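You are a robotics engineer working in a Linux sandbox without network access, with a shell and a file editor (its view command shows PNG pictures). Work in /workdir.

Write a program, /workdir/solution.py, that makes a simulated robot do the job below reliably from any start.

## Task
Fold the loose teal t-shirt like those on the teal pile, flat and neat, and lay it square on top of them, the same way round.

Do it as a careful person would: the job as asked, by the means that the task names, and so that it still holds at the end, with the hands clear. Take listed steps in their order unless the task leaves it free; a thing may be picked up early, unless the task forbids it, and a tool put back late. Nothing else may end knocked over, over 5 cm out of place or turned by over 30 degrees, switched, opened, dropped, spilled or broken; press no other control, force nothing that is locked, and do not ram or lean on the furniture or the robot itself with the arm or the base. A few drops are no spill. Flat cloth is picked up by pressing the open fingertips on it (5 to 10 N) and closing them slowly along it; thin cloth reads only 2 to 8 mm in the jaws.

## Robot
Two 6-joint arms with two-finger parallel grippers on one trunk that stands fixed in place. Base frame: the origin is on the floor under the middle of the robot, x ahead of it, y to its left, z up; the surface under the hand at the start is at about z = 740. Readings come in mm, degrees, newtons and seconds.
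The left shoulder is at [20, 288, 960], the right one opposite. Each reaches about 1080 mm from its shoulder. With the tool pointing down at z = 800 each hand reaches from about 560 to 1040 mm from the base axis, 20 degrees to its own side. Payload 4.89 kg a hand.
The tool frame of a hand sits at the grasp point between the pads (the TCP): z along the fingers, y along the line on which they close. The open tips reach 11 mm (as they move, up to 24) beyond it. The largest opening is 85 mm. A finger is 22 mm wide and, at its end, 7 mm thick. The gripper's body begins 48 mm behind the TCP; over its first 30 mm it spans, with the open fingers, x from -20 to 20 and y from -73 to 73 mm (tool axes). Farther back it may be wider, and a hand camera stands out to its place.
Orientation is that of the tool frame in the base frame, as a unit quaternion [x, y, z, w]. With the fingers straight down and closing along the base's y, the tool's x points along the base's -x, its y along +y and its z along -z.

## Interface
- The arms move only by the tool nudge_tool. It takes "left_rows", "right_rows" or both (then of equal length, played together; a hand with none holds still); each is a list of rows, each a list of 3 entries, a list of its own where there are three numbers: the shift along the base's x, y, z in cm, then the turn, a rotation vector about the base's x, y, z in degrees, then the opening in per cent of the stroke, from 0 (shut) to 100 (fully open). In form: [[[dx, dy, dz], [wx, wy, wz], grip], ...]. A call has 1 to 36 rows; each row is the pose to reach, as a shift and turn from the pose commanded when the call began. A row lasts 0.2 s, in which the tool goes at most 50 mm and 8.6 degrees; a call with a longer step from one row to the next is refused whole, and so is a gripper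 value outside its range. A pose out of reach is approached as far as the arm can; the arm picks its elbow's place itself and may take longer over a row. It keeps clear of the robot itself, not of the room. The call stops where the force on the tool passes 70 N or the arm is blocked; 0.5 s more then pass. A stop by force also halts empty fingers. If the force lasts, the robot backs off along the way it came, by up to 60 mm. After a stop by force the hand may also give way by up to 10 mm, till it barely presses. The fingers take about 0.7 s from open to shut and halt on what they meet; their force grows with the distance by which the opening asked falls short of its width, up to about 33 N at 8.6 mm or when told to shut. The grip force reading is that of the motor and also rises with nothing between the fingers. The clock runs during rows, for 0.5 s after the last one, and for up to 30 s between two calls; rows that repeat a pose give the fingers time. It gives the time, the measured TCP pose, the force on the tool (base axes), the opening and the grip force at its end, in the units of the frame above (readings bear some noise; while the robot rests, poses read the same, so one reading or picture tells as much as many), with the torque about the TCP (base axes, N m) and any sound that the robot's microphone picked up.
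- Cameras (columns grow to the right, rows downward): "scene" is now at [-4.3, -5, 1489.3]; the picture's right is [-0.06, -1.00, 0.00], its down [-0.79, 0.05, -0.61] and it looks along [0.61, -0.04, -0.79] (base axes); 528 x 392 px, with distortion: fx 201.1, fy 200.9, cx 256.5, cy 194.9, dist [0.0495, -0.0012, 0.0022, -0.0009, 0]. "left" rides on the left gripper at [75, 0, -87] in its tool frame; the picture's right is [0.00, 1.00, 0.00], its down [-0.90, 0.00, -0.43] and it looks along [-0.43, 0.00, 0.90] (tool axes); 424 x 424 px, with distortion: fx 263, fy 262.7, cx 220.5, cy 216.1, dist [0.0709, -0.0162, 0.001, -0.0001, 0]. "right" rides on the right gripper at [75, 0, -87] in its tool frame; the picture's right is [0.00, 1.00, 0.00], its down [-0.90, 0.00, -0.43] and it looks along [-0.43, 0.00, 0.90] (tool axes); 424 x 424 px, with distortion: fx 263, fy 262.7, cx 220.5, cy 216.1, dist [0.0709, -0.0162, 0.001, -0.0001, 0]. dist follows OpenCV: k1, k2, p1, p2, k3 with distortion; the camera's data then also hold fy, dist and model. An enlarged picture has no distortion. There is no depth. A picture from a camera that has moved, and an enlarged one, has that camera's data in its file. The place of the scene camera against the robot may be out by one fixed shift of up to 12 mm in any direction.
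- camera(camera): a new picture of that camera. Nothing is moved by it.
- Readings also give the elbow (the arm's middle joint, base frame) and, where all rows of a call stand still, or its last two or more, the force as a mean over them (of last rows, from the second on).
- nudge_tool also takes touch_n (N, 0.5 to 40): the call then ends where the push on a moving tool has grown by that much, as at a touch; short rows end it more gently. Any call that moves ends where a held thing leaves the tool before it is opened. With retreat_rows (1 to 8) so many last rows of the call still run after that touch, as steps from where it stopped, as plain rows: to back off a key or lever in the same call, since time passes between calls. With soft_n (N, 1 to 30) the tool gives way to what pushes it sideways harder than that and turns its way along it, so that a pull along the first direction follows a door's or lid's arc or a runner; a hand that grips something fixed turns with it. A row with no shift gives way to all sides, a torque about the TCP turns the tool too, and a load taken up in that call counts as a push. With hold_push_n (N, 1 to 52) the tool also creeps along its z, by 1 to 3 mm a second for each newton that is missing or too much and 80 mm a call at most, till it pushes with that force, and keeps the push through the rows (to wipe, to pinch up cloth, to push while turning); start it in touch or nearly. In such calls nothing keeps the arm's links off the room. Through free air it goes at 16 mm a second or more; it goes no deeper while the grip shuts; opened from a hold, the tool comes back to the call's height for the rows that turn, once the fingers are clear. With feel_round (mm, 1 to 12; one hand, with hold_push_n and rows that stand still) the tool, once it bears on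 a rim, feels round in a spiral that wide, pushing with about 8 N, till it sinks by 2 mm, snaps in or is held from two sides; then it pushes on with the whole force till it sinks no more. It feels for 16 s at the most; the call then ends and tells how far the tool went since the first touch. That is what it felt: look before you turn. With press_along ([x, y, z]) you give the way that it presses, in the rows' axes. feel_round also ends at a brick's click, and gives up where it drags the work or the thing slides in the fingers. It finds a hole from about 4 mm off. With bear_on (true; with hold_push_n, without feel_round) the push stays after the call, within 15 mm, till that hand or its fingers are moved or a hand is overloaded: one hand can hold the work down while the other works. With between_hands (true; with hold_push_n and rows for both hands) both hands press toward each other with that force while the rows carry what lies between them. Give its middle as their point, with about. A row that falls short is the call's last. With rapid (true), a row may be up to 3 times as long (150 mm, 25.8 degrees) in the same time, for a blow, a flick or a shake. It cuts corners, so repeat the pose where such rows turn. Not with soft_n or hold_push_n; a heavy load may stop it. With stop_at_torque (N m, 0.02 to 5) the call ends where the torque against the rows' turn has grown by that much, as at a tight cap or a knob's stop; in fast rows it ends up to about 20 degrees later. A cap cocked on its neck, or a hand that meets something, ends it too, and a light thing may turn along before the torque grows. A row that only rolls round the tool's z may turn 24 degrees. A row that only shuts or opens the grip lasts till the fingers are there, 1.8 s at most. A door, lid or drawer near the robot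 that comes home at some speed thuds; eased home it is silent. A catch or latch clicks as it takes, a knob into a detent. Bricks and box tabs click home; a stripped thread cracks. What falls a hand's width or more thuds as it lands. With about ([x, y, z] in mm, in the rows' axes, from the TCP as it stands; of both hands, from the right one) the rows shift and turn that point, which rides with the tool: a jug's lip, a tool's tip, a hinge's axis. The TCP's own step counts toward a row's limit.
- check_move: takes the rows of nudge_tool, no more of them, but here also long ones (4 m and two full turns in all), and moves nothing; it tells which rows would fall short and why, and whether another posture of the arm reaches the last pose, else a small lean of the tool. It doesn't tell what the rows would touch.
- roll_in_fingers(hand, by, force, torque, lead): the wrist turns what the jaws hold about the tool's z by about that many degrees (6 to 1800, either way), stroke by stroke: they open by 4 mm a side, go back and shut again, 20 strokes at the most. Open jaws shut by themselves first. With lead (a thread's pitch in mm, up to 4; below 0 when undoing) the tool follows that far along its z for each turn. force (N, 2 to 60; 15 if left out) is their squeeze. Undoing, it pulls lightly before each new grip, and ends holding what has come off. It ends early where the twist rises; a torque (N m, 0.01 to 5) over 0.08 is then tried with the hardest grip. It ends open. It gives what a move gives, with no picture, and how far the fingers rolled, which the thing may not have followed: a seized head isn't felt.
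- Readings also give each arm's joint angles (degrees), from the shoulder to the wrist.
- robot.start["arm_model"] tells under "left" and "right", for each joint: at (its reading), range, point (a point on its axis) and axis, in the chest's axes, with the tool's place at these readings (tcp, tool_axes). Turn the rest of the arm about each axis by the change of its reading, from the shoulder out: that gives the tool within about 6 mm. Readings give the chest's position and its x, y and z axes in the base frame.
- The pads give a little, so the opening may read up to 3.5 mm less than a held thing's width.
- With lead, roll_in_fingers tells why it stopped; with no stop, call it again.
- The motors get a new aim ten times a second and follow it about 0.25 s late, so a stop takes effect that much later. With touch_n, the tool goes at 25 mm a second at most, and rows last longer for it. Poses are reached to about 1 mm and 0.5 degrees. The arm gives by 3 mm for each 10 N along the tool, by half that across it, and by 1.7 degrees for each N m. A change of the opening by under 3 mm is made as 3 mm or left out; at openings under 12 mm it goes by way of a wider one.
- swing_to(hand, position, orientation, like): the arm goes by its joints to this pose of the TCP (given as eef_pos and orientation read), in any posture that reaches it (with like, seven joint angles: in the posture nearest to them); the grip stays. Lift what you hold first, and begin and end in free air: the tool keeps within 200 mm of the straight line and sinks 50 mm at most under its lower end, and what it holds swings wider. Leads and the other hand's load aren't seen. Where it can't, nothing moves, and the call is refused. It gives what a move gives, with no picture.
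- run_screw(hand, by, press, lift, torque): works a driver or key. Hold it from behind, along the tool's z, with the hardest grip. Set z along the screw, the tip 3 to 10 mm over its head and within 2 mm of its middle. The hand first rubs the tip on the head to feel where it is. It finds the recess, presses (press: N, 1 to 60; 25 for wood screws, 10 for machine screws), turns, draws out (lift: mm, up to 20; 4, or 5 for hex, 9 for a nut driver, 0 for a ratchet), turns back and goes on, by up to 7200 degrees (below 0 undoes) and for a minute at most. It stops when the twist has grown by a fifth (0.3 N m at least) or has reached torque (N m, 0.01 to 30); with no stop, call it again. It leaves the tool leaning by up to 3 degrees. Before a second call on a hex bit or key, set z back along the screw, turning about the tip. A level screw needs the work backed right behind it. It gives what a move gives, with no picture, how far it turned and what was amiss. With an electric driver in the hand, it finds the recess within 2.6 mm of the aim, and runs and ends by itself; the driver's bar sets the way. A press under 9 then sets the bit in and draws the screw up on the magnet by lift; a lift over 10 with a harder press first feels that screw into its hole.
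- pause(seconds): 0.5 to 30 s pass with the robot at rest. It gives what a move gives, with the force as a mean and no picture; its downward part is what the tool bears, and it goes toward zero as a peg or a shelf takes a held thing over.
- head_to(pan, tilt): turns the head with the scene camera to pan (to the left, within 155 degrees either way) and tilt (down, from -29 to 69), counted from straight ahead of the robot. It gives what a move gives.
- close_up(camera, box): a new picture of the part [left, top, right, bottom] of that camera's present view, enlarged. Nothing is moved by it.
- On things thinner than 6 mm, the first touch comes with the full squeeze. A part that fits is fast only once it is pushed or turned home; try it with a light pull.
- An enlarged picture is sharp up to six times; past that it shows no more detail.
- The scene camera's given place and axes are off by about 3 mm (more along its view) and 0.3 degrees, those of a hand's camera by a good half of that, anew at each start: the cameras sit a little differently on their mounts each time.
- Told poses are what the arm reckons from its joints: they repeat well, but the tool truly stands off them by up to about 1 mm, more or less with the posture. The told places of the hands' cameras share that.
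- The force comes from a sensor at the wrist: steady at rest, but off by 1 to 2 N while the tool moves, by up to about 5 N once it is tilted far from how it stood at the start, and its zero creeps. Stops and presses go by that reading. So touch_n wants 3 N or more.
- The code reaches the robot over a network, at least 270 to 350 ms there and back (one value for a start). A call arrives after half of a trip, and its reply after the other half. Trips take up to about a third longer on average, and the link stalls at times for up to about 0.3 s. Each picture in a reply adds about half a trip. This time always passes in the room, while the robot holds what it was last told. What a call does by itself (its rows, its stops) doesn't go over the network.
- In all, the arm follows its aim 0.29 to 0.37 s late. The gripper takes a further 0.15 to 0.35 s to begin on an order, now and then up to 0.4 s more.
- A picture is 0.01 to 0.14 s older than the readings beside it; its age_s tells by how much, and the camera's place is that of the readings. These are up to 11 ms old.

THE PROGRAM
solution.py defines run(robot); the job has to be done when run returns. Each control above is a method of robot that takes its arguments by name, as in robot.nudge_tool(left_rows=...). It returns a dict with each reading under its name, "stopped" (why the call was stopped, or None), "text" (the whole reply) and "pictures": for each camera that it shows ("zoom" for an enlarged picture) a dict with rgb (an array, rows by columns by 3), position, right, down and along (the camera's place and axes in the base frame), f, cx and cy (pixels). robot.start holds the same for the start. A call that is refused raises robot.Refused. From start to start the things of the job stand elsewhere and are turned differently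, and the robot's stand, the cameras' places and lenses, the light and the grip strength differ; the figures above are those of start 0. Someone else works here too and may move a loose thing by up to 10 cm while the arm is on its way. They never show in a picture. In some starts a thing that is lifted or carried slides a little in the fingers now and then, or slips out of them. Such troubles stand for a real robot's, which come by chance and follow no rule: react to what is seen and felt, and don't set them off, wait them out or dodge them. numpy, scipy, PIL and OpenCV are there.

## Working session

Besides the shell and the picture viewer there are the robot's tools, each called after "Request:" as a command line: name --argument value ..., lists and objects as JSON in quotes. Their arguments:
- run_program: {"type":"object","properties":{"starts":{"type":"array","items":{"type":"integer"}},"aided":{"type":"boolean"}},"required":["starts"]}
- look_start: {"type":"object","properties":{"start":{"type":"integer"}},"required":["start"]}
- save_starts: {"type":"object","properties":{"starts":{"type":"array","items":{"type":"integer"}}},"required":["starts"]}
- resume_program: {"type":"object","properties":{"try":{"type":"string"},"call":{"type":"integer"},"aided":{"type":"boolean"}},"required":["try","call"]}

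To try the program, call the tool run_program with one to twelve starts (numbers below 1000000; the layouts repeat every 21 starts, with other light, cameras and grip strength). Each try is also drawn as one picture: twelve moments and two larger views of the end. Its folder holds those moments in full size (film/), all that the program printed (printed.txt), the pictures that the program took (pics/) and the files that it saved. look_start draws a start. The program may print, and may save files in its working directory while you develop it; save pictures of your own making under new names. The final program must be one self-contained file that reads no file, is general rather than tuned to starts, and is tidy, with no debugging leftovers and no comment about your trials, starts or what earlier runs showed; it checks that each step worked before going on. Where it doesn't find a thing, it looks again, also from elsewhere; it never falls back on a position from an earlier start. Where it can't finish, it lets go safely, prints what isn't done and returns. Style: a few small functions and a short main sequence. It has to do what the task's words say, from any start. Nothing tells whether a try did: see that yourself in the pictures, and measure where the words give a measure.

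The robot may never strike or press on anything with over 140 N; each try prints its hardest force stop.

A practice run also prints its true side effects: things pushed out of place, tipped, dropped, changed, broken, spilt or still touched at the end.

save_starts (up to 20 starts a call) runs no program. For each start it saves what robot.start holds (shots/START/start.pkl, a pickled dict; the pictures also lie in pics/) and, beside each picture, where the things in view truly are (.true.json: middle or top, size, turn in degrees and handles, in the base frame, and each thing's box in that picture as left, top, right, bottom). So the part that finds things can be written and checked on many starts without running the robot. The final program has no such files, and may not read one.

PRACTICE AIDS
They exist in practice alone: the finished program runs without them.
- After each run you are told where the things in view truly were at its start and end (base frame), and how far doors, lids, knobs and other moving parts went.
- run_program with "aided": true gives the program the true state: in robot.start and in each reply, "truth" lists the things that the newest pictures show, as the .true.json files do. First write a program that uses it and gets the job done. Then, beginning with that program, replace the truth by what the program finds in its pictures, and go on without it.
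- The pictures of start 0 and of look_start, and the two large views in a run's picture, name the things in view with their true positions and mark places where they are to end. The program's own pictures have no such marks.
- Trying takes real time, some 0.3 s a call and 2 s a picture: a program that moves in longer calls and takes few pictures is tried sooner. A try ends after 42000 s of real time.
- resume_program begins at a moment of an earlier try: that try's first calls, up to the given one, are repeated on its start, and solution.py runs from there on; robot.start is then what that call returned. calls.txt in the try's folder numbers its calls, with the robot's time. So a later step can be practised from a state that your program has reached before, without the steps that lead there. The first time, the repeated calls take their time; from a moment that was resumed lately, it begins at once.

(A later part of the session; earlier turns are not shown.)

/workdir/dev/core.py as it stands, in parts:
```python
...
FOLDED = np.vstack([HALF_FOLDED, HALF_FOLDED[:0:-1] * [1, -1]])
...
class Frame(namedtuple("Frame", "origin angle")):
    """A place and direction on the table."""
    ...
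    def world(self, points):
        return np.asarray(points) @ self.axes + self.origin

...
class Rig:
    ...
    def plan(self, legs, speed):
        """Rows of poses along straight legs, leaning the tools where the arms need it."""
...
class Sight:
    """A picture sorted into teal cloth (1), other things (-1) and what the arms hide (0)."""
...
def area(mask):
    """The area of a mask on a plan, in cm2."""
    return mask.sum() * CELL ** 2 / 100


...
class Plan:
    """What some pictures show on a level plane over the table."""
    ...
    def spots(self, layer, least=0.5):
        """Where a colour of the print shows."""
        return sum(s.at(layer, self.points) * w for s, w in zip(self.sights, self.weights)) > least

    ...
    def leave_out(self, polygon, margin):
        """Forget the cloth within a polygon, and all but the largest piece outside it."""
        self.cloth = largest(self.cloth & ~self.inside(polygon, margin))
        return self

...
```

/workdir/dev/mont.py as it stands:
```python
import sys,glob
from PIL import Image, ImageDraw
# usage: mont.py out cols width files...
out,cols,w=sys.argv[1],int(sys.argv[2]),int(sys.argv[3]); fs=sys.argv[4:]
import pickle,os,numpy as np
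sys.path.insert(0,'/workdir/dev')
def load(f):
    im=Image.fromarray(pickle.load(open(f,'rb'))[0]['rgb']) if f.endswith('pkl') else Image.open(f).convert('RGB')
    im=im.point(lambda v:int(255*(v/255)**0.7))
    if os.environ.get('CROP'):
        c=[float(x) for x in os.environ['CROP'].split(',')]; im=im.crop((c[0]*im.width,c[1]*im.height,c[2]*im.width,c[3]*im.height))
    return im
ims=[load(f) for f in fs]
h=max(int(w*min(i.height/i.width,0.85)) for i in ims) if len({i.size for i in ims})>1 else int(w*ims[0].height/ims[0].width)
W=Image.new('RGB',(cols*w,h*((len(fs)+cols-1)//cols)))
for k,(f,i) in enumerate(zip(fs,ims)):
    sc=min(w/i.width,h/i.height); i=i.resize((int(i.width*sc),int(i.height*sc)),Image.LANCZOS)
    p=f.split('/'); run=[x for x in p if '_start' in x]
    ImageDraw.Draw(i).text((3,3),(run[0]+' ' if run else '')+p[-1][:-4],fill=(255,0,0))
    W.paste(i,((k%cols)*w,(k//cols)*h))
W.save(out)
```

View /tmp/a.png

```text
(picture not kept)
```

View /tmp/b.png

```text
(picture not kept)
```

```bash
cd /workdir/dev
for n in 250 234; do echo == $n; awk '/TROUBLE drill/{f=1} f{print} /\] spread/{if(f)exit}' ../runs/012_start$n/log.txt | grep -v -e "  \. l" -e "    T " -e "\] pile" | cut -c1-150; done; for n in 231 237 249 233 238 235; do echo == $n; awk '/TROUBLE drill/{f=1} f{print} /END/{exit}' ../runs/012_start$n/log.txt | grep -v -e "  \. l" -e "    T " -e "\] pile" | cut -c1-150; done; echo; sed -n 1,40p ../runs/012_start249/log.txt | grep -v "    T " | sed 's/F\[[^]]*\]//g' | cut -c1-170; grep -h '!!' ../runs/012*/log.txt | sed 's/.*!!//' | cut -c1-90 | sed 's/[0-9.]\+/N/g' | sort | uniq -c | sort -rn | head
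```

```text
== 250
[19 38s 1586] TROUBLE drill
[26 54s 2189] survey 594.69
[29 59s 2199] tip [534.3 222.9] [532.7 226.2]
[36 79s 3041] lowest [ 697.9  -93.  1035.7] None
[44 92s 3543] lowest [745.9  49.8 990.6] [ 695.1  -78.8 1040.9]
[49 100s 3833] lowest [ 695.2  -78.4 1040.6] None
[57 113s 4324] lowest [745.9  51.2 985.3] [ 698.1  -76.9 1040.5]
[62 121s 4602] lowest [ 696.3  -78.3 1040.6] None
[62 121s 4602] TROUBLE the lowest corner of the shirt could not be taken
[69 137s 5178] survey 385.94
[72 142s 5192] tip [625. -55.] [625.  -56.4]
[80 166s 6076] lowest [ 678.4   14.6 1051.5] [ 673.8   27.  1060.9]
[83 174s 6310] took
[83 174s 6310] span 667.33
[86 182s 6600] diagonal [  0  40 190 285 275 260 230 250 275 290 305 325 340 360 370 280 185 105  15   0] 1671.25 250.62 162.50
[94 200s 7184] lowest [ 683.1  116.8 1010.7] [ 605.7   27.6 1021.4]
[99 207s 7357] lowest [ 623.2   46.2 1025.8] [ 602.6   20.4 1025.4]
[102 216s 7605] took
[102 216s 7605] span 698.07
[105 224s 7907] diagonal [ 35  95 180 230 265 305 325 340 355 370 380 390 405 285 155 115  80  50  20   0] 1752.50 216.56 49.38
[109 235s 8237] cuff [-77.3 285.2] Frame([608. 336.],-132.3)
[113 251s 8847] hanging 650.01
[117 263s 9433] spread Frame([730. 523.],-97.6) 196.38
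== 234
[18 37s 1557] TROUBLE drill
[25 53s 2122] survey 463.19
[28 58s 2134] tip [501.2 193.8] [506.  188.8]
[38 80s 3116] lowest [ 653.   -73.6 1186.4] [ 645.9  -65.3 1190.8]
[41 85s 3406] took
[41 85s 3406] span 539.29
[49 105s 4389] lowest [ 594.6   34.9 1080.8] [ 585.3   10.5 1056.1]
[52 112s 4689] took
[52 112s 4689] span 667.80
[55 120s 5056] diagonal [  0  45  65  95 130 290 365 370 365 350 340 330 315 305 265 240 200 135  55   0] 1714.75 86.25 180.31
[59 131s 5556] cuff [ -72.1 -224.1] Frame([ 644. -141.],136.8)
[63 146s 6216] hanging 649.21
[67 159s 6688] spread Frame([ 732. -198.],95.8) 1.62
== 231
[68 183s 7398] TROUBLE drill
[74 192s 7418] survey 16.75
[84 218s 8107] lowest [ 601.2   34.8 1001.3] [ 597.2   28.  1005.5]
[87 224s 8289] took
[95 243s 8952] lowest [ 619.5  -74.4 1011.4] [ 590.9  -54.4 1021.5]
[98 252s 9338] took
[98 252s 9338] span 703.92
[104 266s 9900] lowest [ 625.8  -59.3 1011.7] [ 601.8  -29.8 1036. ]
[107 273s 10187] took
[107 273s 10187] span 687.68
[108 277s 10389] END Traceback (most recent call last):
== 237
[68 191s 7872] TROUBLE drill
[74 200s 7892] survey 0.00
[83 222s 8424] lowest [ 611.1   -9.6 1001. ] [ 609.9  -15.7 1000.8]
[86 230s 8737] took
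[94 249s 9508] lowest [ 611.4  -68.5 1046.4] [ 596.9  -57.  1065.9]
[97 254s 9696] took
[97 254s 9696] span 659.23
[100 261s 10004] diagonal [  0  10  45  95 145 295 405 400 390 380 375 365 350 340 305 275 255 180 110] 1901.75 80.00 235.94
[104 272s 10375] cuff [ -50.  -223.6] Frame([ 664. -201.],136.6)
[105 276s 10450] END Traceback (most recent call last):
== 249
[75 197s 7764] TROUBLE drill
[81 206s 7786] survey 0.00
[90 232s 8493] lowest [ 619.2   74.6 1050.6] [ 574.8   47.4 1011.4]
[95 240s 8751] lowest [ 574.1   48.4 1020.9] [ 573.    44.8 1020.9]
[98 246s 8948] took
[109 270s 9914] lowest [ 627.3  -20.8 1061.5] [ 626.7   -8.9 1061.3]
[111 279s 10260] END Traceback (most recent call last):
== 233
[67 196s 8065] TROUBLE drill
[73 205s 8087] survey 0.00
[82 227s 8669] lowest [ 618.6   50.1 1006.6] [ 613.6   44.  1010.8]
[85 233s 8910] took
[93 252s 9696] lowest [ 626.6  -71.4 1031.5] [ 615.1  -54.8 1045.6]
[96 259s 9964] took
[96 259s 9964] span 680.85
[99 267s 10350] diagonal [  0  25  50  75 100 125 155 195 285 300 285 265 250 230 205 170 125  70  25   0] 1210.50 66.56 108.44
[101 276s 10647] END Traceback (most recent call last):
== 238
[68 184s 7465] TROUBLE drill
[74 194s 7489] survey 1.19
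[83 217s 8114] lowest [ 609.7   51.3 1016.3] [ 606.6   51.1 1020.7]
[86 224s 8301] took
[94 243s 8934] lowest [ 623.9  -60.4 1040.8] [ 601.4  -56.6 1046.8]
[97 251s 9322] took
[97 251s 9322] span 678.62
[100 259s 9694] diagonal [  0  40  70 100 135 165 200 270 330 315 305 290 270 245 215 190 145 105  50   0] 1413.75 90.94 120.00
[107 279s 10468] END Traceback (most recent call last):
== 235
[68 189s 7566] TROUBLE drill
[74 197s 7590] survey 10.25
[83 220s 8246] lowest [ 601.5   25.8 1006.5] [ 599.4   29.9 1011.1]
[86 226s 8406] took
[94 244s 9047] lowest [ 613.1  -32.4 1066. ] [ 561.9  -10.  1056.9]
[99 252s 9380] lowest [ 557.5  -10.1 1056. ] [ 558.    -9.2 1056.4]
[102 258s 9640] took
[102 258s 9640] span 668.86
[105 265s 9967] diagonal [  0  30  70 115 140 180 345 365 365 350 350 340 325 305 290 235 200 140  50] 1701.00 95.94 197.19
[108 276s 10363] END Traceback (most recent call last):

[0 0s 0] table (45.73384, Table(near=235, far=965, right=-585, left=625))
[1 2s 6]   . l[550, 246, 1230, 0, 0, 0] w85.3  r[550, -246, 1230, 0, 0, 0] w85.3 
[3 2s 10] pile Frame([ 490. -366.],6.3) Frame([ 494. -364.],5.6) 0.63
[3 2s 10] survey 350.81
[5 8s 22]   . l[401, 68, 1000, 8, 0, 0] w85.3  r[440, -400, 1150, 0, 0, 0] w85.3 
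[6 8s 24] tip [420.9  68.8] [423.1  69.8]
[7 11s 51]   . l[431, 70, 765, 0, 0, 2] w50.4  r[440, -400, 1150, 0, 0, 0] w85.3 
[8 13s 275]   . l[430, 70, 764, 0, 0, 2] w4.4  r[440, -400, 1150, 0, 0, 0] w85.3 
[9 21s 736]   . l[600, 0, 1720, 80, -42, -27] w3.9  r[625, -239, 963, 19, 41, 71] w85.3 
[12 25s 996]   . l[601, 0, 1723, 79, -42, -28] w3.9  r[626, -239, 1133, 19, 41, 71] w85.3 
[15 29s 1168]   . l[601, 0, 1723, 79, -42, -28] w3.9  r[583, -131, 1022, 48, 57, 50] w85.3 
[16 29s 1180] lowest [ 667.9  -32.5 1021.2] [ 648.8  -78.5 1061.6]
[17 33s 1308]   . l[600, -1, 1723, 79, -42, -28] w3.9  r[625, -240, 1022, 20, 42, 71] w85.3 
[20 36s 1442]   . l[600, 0, 1724, 80, -43, -28] w3.9  r[571, -131, 1045, 48, 57, 50] w85.3 
[21 36s 1461] lowest [ 655.2  -31.  1045.2] [ 653.   -58.4 1061.4]
[22 39s 1548]   . l[600, 0, 1723, 80, -43, -28] w3.9  r[655, -56, 1061, 48, 58, 50] w85.3 
[23 42s 1692]   . l[600, 0, 1723, 79, -43, -28] w3.9  r[655, -56, 1061, 48, 58, 50] w2.3 
[24 42s 1714] took
[24 42s 1714] span 666.65
[25 47s 1947]   . l[830, 414, 1330, 25, -22, -50] w3.9  r[830, -263, 1330, 25, 23, 50] w2.3 
[26 50s 2088]   . l[830, 459, 1330, 25, -22, -50] w4.4  r[830, -307, 1330, 22, 18, 50] w2.3 
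[27 50s 2104] diagonal [  0   0  40  80 125 170 300 400 395 385 375 370 355 340 330 285 255 195 120   0] 1836.75 68.12 235.62
[28 55s 2290]   . l[350, 444, 845, 0, 0, -50] w3.9  r[350, -293, 845, 1, 0, 50] w2.3 
[29 57s 2421]   . l[350, 444, 845, 0, 0, -50] w3.9  r[350, -293, 845, 0, 0, 50] w85.3 
[30 61s 2593]   . l[350, 444, 845, 0, 0, -50] w3.9  r[625, 58, 1100, 7, 4, 0] w85.3 
[31 61s 2616] cuff [ -35.4 -266.2] Frame([ 656. -189.],133.3)
[32 65s 2794]   . l[350, 444, 845, 0, 0, -50] w3.9  r[711, -65, 766, 0, 0, -47] w40.0 
[33 67s 2897]   . l[350, 444, 846, 0, 0, -50] w3.9  r[711, -64, 766, 0, 0, -47] w3.1 
[34 72s 3105]   . l[400, 496, 1293, 0, 0, -90] w3.9  r[400, -154, 1291, 0, 0, -90] w3.1 
[35 72s 3120] hanging 650.30
[36 79s 3368]   . l[840, 496, 786, 0, 0, -90] w3.9  r[839, -155, 785, 0, 0, -90] w3.1 
[37 80s 3450]   . l[840, 496, 785, 0, 0, -90] w28.1  r[839, -155, 784, 0, 0, -90] w3.1 
[38 85s 3655]   . l[601, 322, 1200, 1, 0, 0] w84.8  r[839, -155, 785, 0, 0, -90] w3.1 
[39 85s 3673] spread Frame([ 724. -233.],96.0) 0.00
      2  stopped in row N (left hand): the force on the tool changed by as much as was asked; the 
      1  stopped in row N (right hand): the force on the tool changed by as much as was asked; the
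```

```bash
cd /workdir/dev; ls ../runs/012_start250/s0[3-6]*.pkl | xargs -n1 basename | tr '\n' ' '; cat > sv.py <<'E'
"""sv.py files.pkl...: pictures with cloth (green) and robot-mask (red) outlines"""
import sys,pickle,numpy as np,cv2
from core import *
ims=[]
for f in sys.argv[2:]:
    pic,poses,tab,truth=pickle.load(open(f,'rb')); s=Sight(pic,poses)
    im=np.uint8(np.clip(pic['rgb']*1.3,0,255))[...,::-1].copy()
    for m,c in ((s.cloth>0,(0,255,0)),(s.cloth==0,(0,0,255))):
        cv2.drawContours(im,cv2.findContours(np.uint8(m),cv2.RETR_LIST,cv2.CHAIN_APPROX_NONE)[0],-1,c,1)
    cv2.putText(im,f.split('start')[-1][:-4],(3,15),0,.5,(255,0,255)); o=np.zeros((424,528,3),np.uint8); o[:im.shape[0],:im.shape[1]]=im; ims.append(o)
n=int(sys.argv[1])
while len(ims)%n: ims.append(ims[0]*0)
cv2.imwrite('/tmp/a.png',np.vstack([np.hstack(ims[i:i+n]) for i in range(0,len(ims),n)]))
E
R=../runs/012_start; python sv.py 3 ${R}250/s03[346]_* ${R}250/s04[124]_* ${R}249/s01[014]_*; grep -A1 "\] lowest" ${R}250/log.txt | grep " T " | head -3 | cut -c1-330
```

```text
s033_scene.pkl s034_right.pkl s036_right.pkl s038_scene.pkl s039_right.pkl s041_scene.pkl s042_right.pkl s044_right.pkl s046_scene.pkl s047_right.pkl s049_right.pkl s051_scene.pkl s052_right.pkl s054_scene.pkl s055_right.pkl s057_right.pkl s059_scene.pkl s060_right.pkl s062_right.pkl s068_left.pkl s069_right.pkl [13 24s 919]     T {'centre': [633, -17, 1337], 'corners': [[553, -47, 1330], [651, -96, 1024], [722, 10, 1197], [632, 79, 1242]], 'top_z': 1752.0, 'own_corners': [[622, -10, 1715], [643, 40, 1347], [614, -91, 1013], [635, 55, 1226]], 'lies_open': 0.06, 'neck': [625, 3, 1088]}
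[36 79s 3041]     T {'centre': [636, -21, 1328], 'corners': [[536, 23, 1350], [628, -146, 1047], [740, -23, 1047], [698, 69, 1346]], 'top_z': 1743.0, 'own_corners': [[695, 59, 1339], [625, -14, 1730], [627, 11, 1206], [638, 48, 1017]], 'lies_open': 0.1, 'neck': [593, -104, 1080]}
[44 92s 3543]     T {'centre': [638, -21, 1332], 'corners': [[545, 40, 1353], [638, -145, 1048], [720, -96, 1067], [698, 68, 1349]], 'top_z': 1747.0, 'own_corners': [[695, 58, 1342], [626, -14, 1733], [626, 12, 1210], [635, 46, 1020]], 'lies_open': 0.1, 'neck': [616, -77, 1080]}
```

View /tmp/a.png

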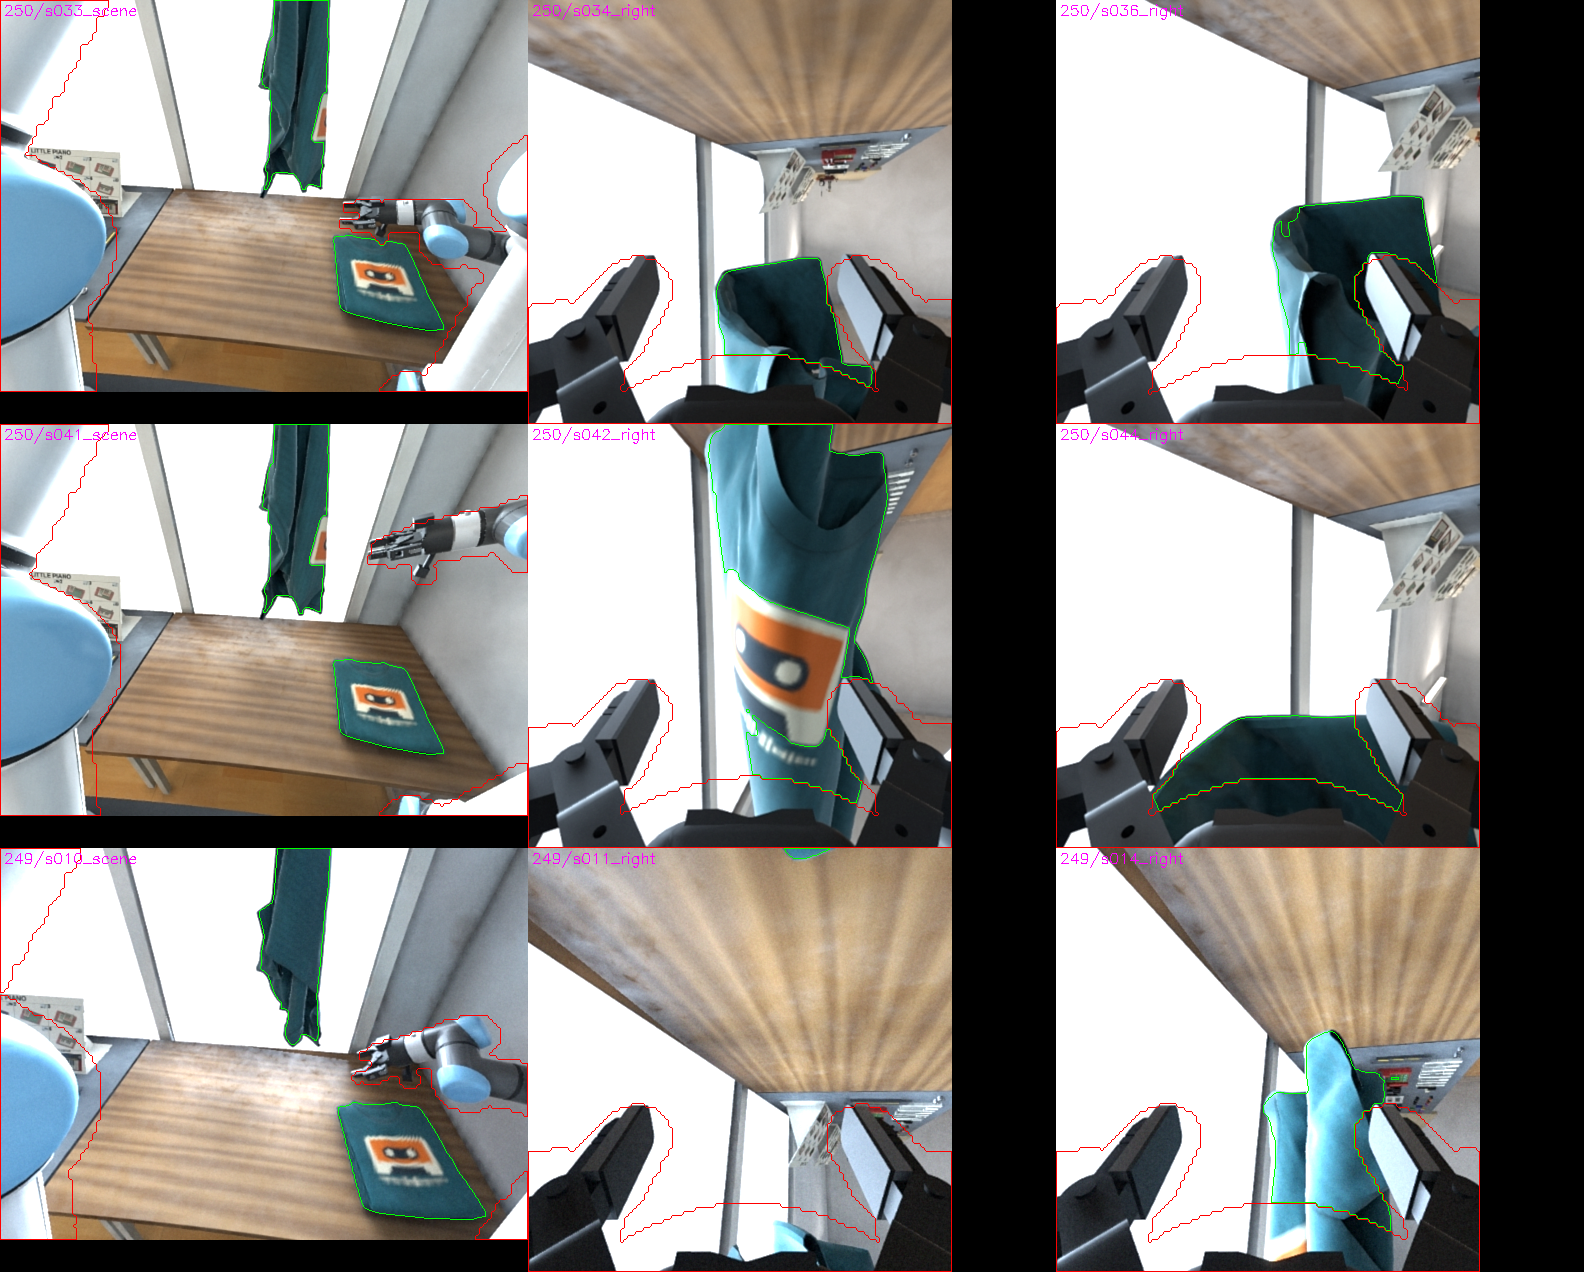

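```bash
cd /workdir/dev; R=../runs/012_start; python sv.py 3 ${R}233/s099_* ${R}238/s100_* ${R}235/s105_* ${R}237/s100_* ${R}250/s086_* ${R}250/s105_*; cp /tmp/a.png /tmp/b.png; python mont.py /tmp/a.png 3 540 ${R}250/v109* ${R}250/v117* ${R}234/v067* ${R}231/v031* ${R}240/v031* ${R}248/v032*; for n in 233 238 235 237; do grep -A1 "\] diagonal" ${R}$n/log.txt | tail -1 | sed 's/.*own_corners//' | cut -c1-200; done
```

```text
': [[823, 523, 1313], [809, 155, 1071], [810, -284, 1312], [859, 152, 990]], 'lies_open': 0.14, 'neck': [865, -166, 1200]}
': [[822, 456, 1304], [817, 115, 1050], [819, -350, 1315], [849, 115, 973]], 'lies_open': 0.14, 'neck': [860, -215, 1160]}
': [[820, 450, 1307], [815, 150, 1068], [819, -320, 1298], [869, 171, 918]], 'lies_open': 0.12, 'neck': [857, -172, 1060]}
': [[818, 432, 1313], [821, 124, 1093], [822, -366, 1309], [846, 180, 894]], 'lies_open': 0.11, 'neck': [841, -173, 1020]}
```

View /tmp/b.png

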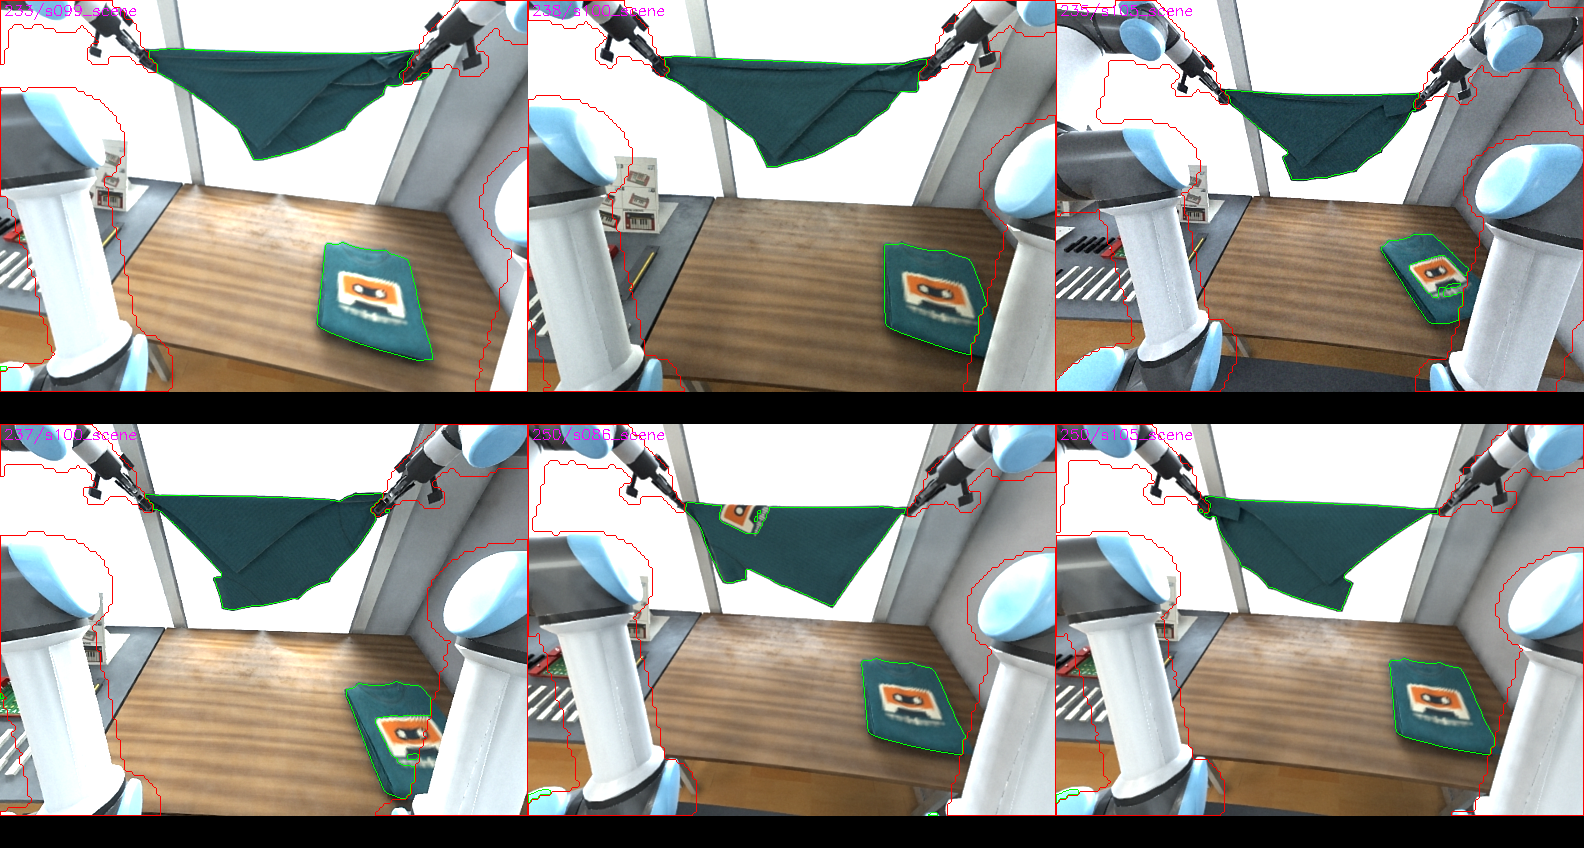

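View /tmp/a.png

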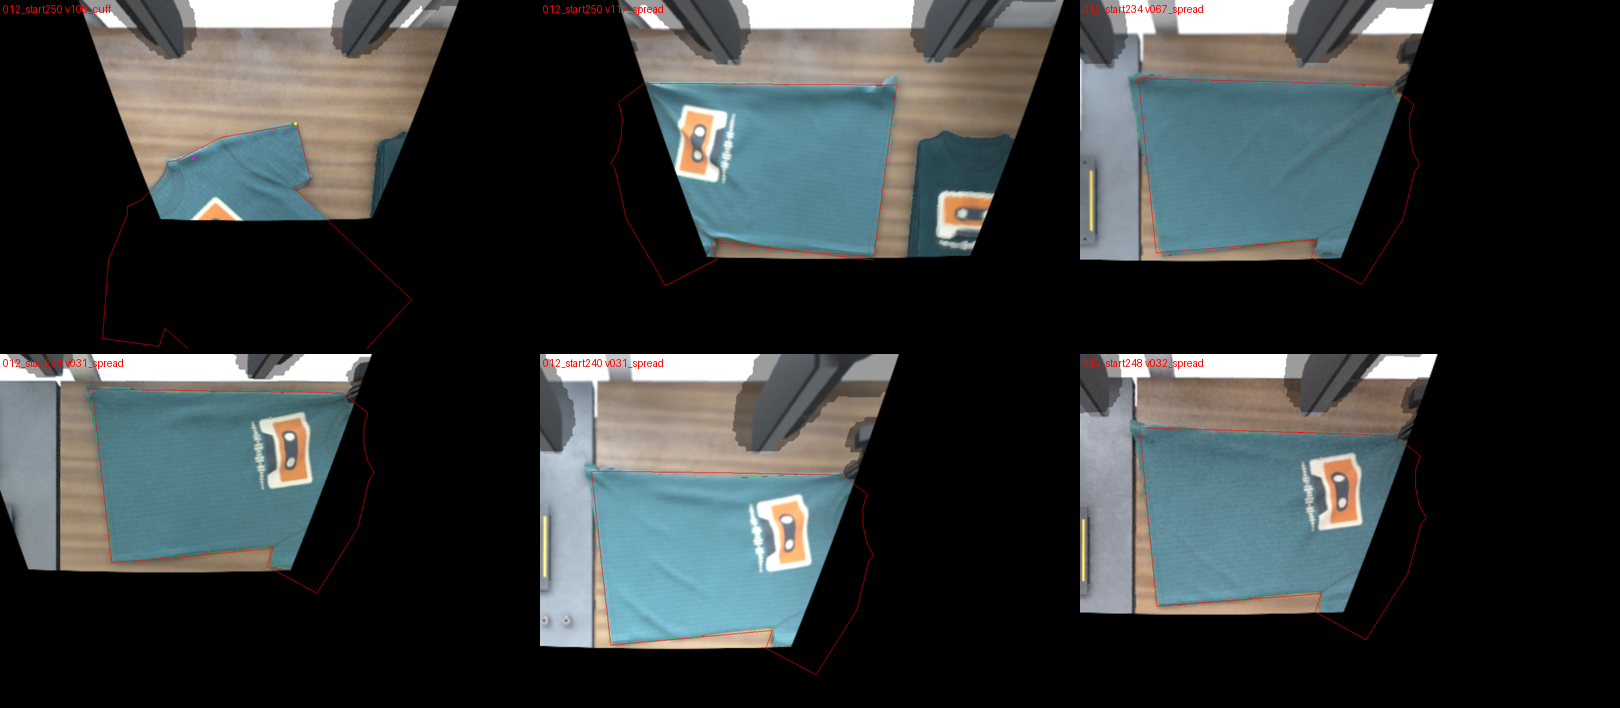

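```bash
cd /workdir/dev; cat > t10.py <<'E'
import glob,pickle,re,sys,numpy as np,core
from core import *
for d in sorted(glob.glob('/workdir/runs/01[012]_*')):
    T=open(d+'/log.txt').read(); L=T.split('\n'); out=[]
    m=re.search(r'\] pile Frame.*? Frame\(\[\s*(\S+)\s+(\S+?)\s*\],(\S+)\)',T); pile=Frame(np.array([float(m[1]),float(m[2])]),float(m[3]))
    for m in re.finditer(r'\[(\d+) \S+ \S+\] one side Frame\(\[\s*(\S+)\s+(\S+?)\s*\],(\S+)\) (\S+)',T):
        n=int(m[1]); ld=lambda n:pickle.load(open(glob.glob(f'{d}/s{n:03d}_*.pkl')[0],'rb'))
        P=[ld(n-1),ld(n)]; plan=Plan([Sight(p[0],p[1]) for p in P],P[0][2],745).leave_out(pile.world(FOLDED),12)
        core_=ndimage.binary_erosion(plan.cloth,iterations=8)
        out.append((round(area(plan.spots('orange',.42)&plan.cloth),1),round(area(plan.spots('cream')&plan.cloth),1),round(area(plan.spots('cream')&core_),1),m[5]))
    print(d[-3:],*[' '.join(map(str,o))+' |' for o in out],end='  ' if len(out)==1 else '\n')
E
python t10.py; echo; for d in ../runs/012_*; do echo ${d: -3} $(grep -B1 -m1 "\] laid" $d/log.txt | cut -d' ' -f4- | cut -c1-170) $(grep -m1 "near edge" $d/log.txt| cut -d' ' -f4-); done
```

```text
189 0.0 0.0 0.0 [2.1 |  191 0.0 0.0 0.0 [0. |  192 0.0 0.0 0.0 [0.4 |  193 0.0 0.0 0.0 [1.9 |  194 0.0 0.0 0.0 [0.1 |  196 0.0 0.0 0.0 [0.2 |  198 0.0 0.0 0.0 [0. |  200 0.0 0.0 0.0 [0.1 |  201 0.0 0.0 0.0 [0. |  202 0.0 0.0 0.0 [0. |  204 0.0 0.0 0.0 [0.8 |  208 0.0 0.0 0.0 [0. |  210 0.0 0.0 0.0 0.00 |  211 0.0 0.0 0.0 0.00 |  212 0.0 0.0 0.0 945.06 |  214 18.6 35.3 35.3 0.00 | 0.0 0.0 0.0 0.00 |
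216 0.0 0.0 0.0 1.50 |  217 22.0 41.6 41.6 0.38 | 0.0 0.0 0.0 0.00 |
218 0.0 0.0 0.0 5.75 |  219 0.0 0.0 0.0 1.56 |  222
224 0.0 0.0 0.0 0.00 |  227 0.0 0.0 0.0 980.00 | 0.0 0.0 0.0 103.12 |
228 0.0 0.0 0.0 0.44 | 0.0 0.0 0.0 118.31 |
231 0.0 0.0 0.0 0.00 |  233 0.0 0.0 0.0 30.44 |  234 2.1 23.3 23.3 0.00 |  235 0.0 0.0 0.0 0.62 |  237 0.0 0.0 0.0 6.62 |  238 0.0 0.0 0.0 42.69 |  240 0.0 0.0 0.0 40.31 |  241 0.0 0.0 0.0 10.94 |  244 0.0 0.0 0.0 5.94 |  248 0.0 0.0 0.0 0.31 |  249 0.0 0.0 0.0 6.56 |  250

231 . l[340, 380, 775, -3, 10, -90] w2.7 F[0.3, 0.0, 1.8] r[342, -253, 775, 8, -6, -90] w3.7 F[0.3, 1.1, 0.6] laid Frame([ 465. -305.],90.0) 621.24 near edge -111.48 -0.65
233 . l[341, 598, 775, 7, 0, -90] w4.0 F[0.8, -0.1, 1.8] r[340, -41, 775, 25, 0, -90] w4.0 F[0.4, 1.4, -0.1] laid Frame([465. -91.],90.0) 619.46 near edge -100.58 0.10
234 . l[340, 529, 775, 3, -8, -90] w4.4 F[0.3, -0.1, 0.8] r[340, -128, 774, 25, 0, -90] w4.0 F[0.3, 0.3, 0.7] laid Frame([ 465. -169.],90.0) 644.50 near edge -111.00 -0.48
235 . l[340, 448, 775, -5, 0, -90] w3.8 F[-0.2, 0.0, 0.6] r[339, -184, 774, 19, 0, -90] w2.8 F[2.1, -0.9, 1.2] laid Frame([ 465. -237.],90.0) 626.55 near edge -107.91 0.30
237 . l[341, 410, 774, -5, 0, -90] w4.4 F[2.0, -0.3, 3.1] r[340, -237, 775, 7, 0, -90] w3.6 F[1.4, 1.3, 1.2] laid Frame([ 465. -283.],90.0) 626.37 near edge -104.18 -0.69
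238 . l[341, 442, 775, -5, 0, -90] w3.6 F[0.2, 0.1, 1.1] r[341, -191, 774, 19, -2, -90] w3.6 F[0.8, 0.1, -1.2] laid Frame([ 465. -243.],90.0) 621.58 near edge -97.52 -0.87
240 . l[497, 377, 775, 25, 0, -90] w3.5 F[-0.8, 0.5, 0.4] r[497, -256, 774, 25, 0, -90] w3.2 F[0.0, -0.3, 1.2] laid Frame([ 622. -308.],90.0) 620.03 near edge -99.28 0.37
241 . l[353, 306, 775, 13, 21, -90] w4.5 F[1.2, -1.9, 0.9] r[352, -337, 775, -3, 10, -90] w4.5 F[0.0, 0.7, 1.1] laid Frame([ 477. -385.],90.0) 622.58 near edge -103.34 0.02
244 . l[458, 476, 774, 22, 5, -90] w4.4 F[1.7, 0.6, -0.6] r[457, -154, 774, 25, 0, -90] w4.4 F[2.0, 1.2, 2.4] laid Frame([ 582. -207.],90.0) 624.17 near edge -105.88 -0.12
248 . l[340, 157, 774, 25, 0, -90] w3.6 F[0.0, -0.1, 0.2] r[341, -479, 774, 2, 19, -90] w4.0 F[0.9, -2.2, 0.1] laid Frame([ 465. -530.],90.0) 623.55 near edge -110.61 -1.24
249 . l[341, 490, 775, -5, 0, -90] w3.9 F[0.4, -0.3, 1.1] r[341, -148, 774, 25, 0, -90] w3.1 F[0.2, 0.2, 1.1] laid Frame([ 465. -198.],90.0) 624.96 near edge -106.74 0.82
250
```

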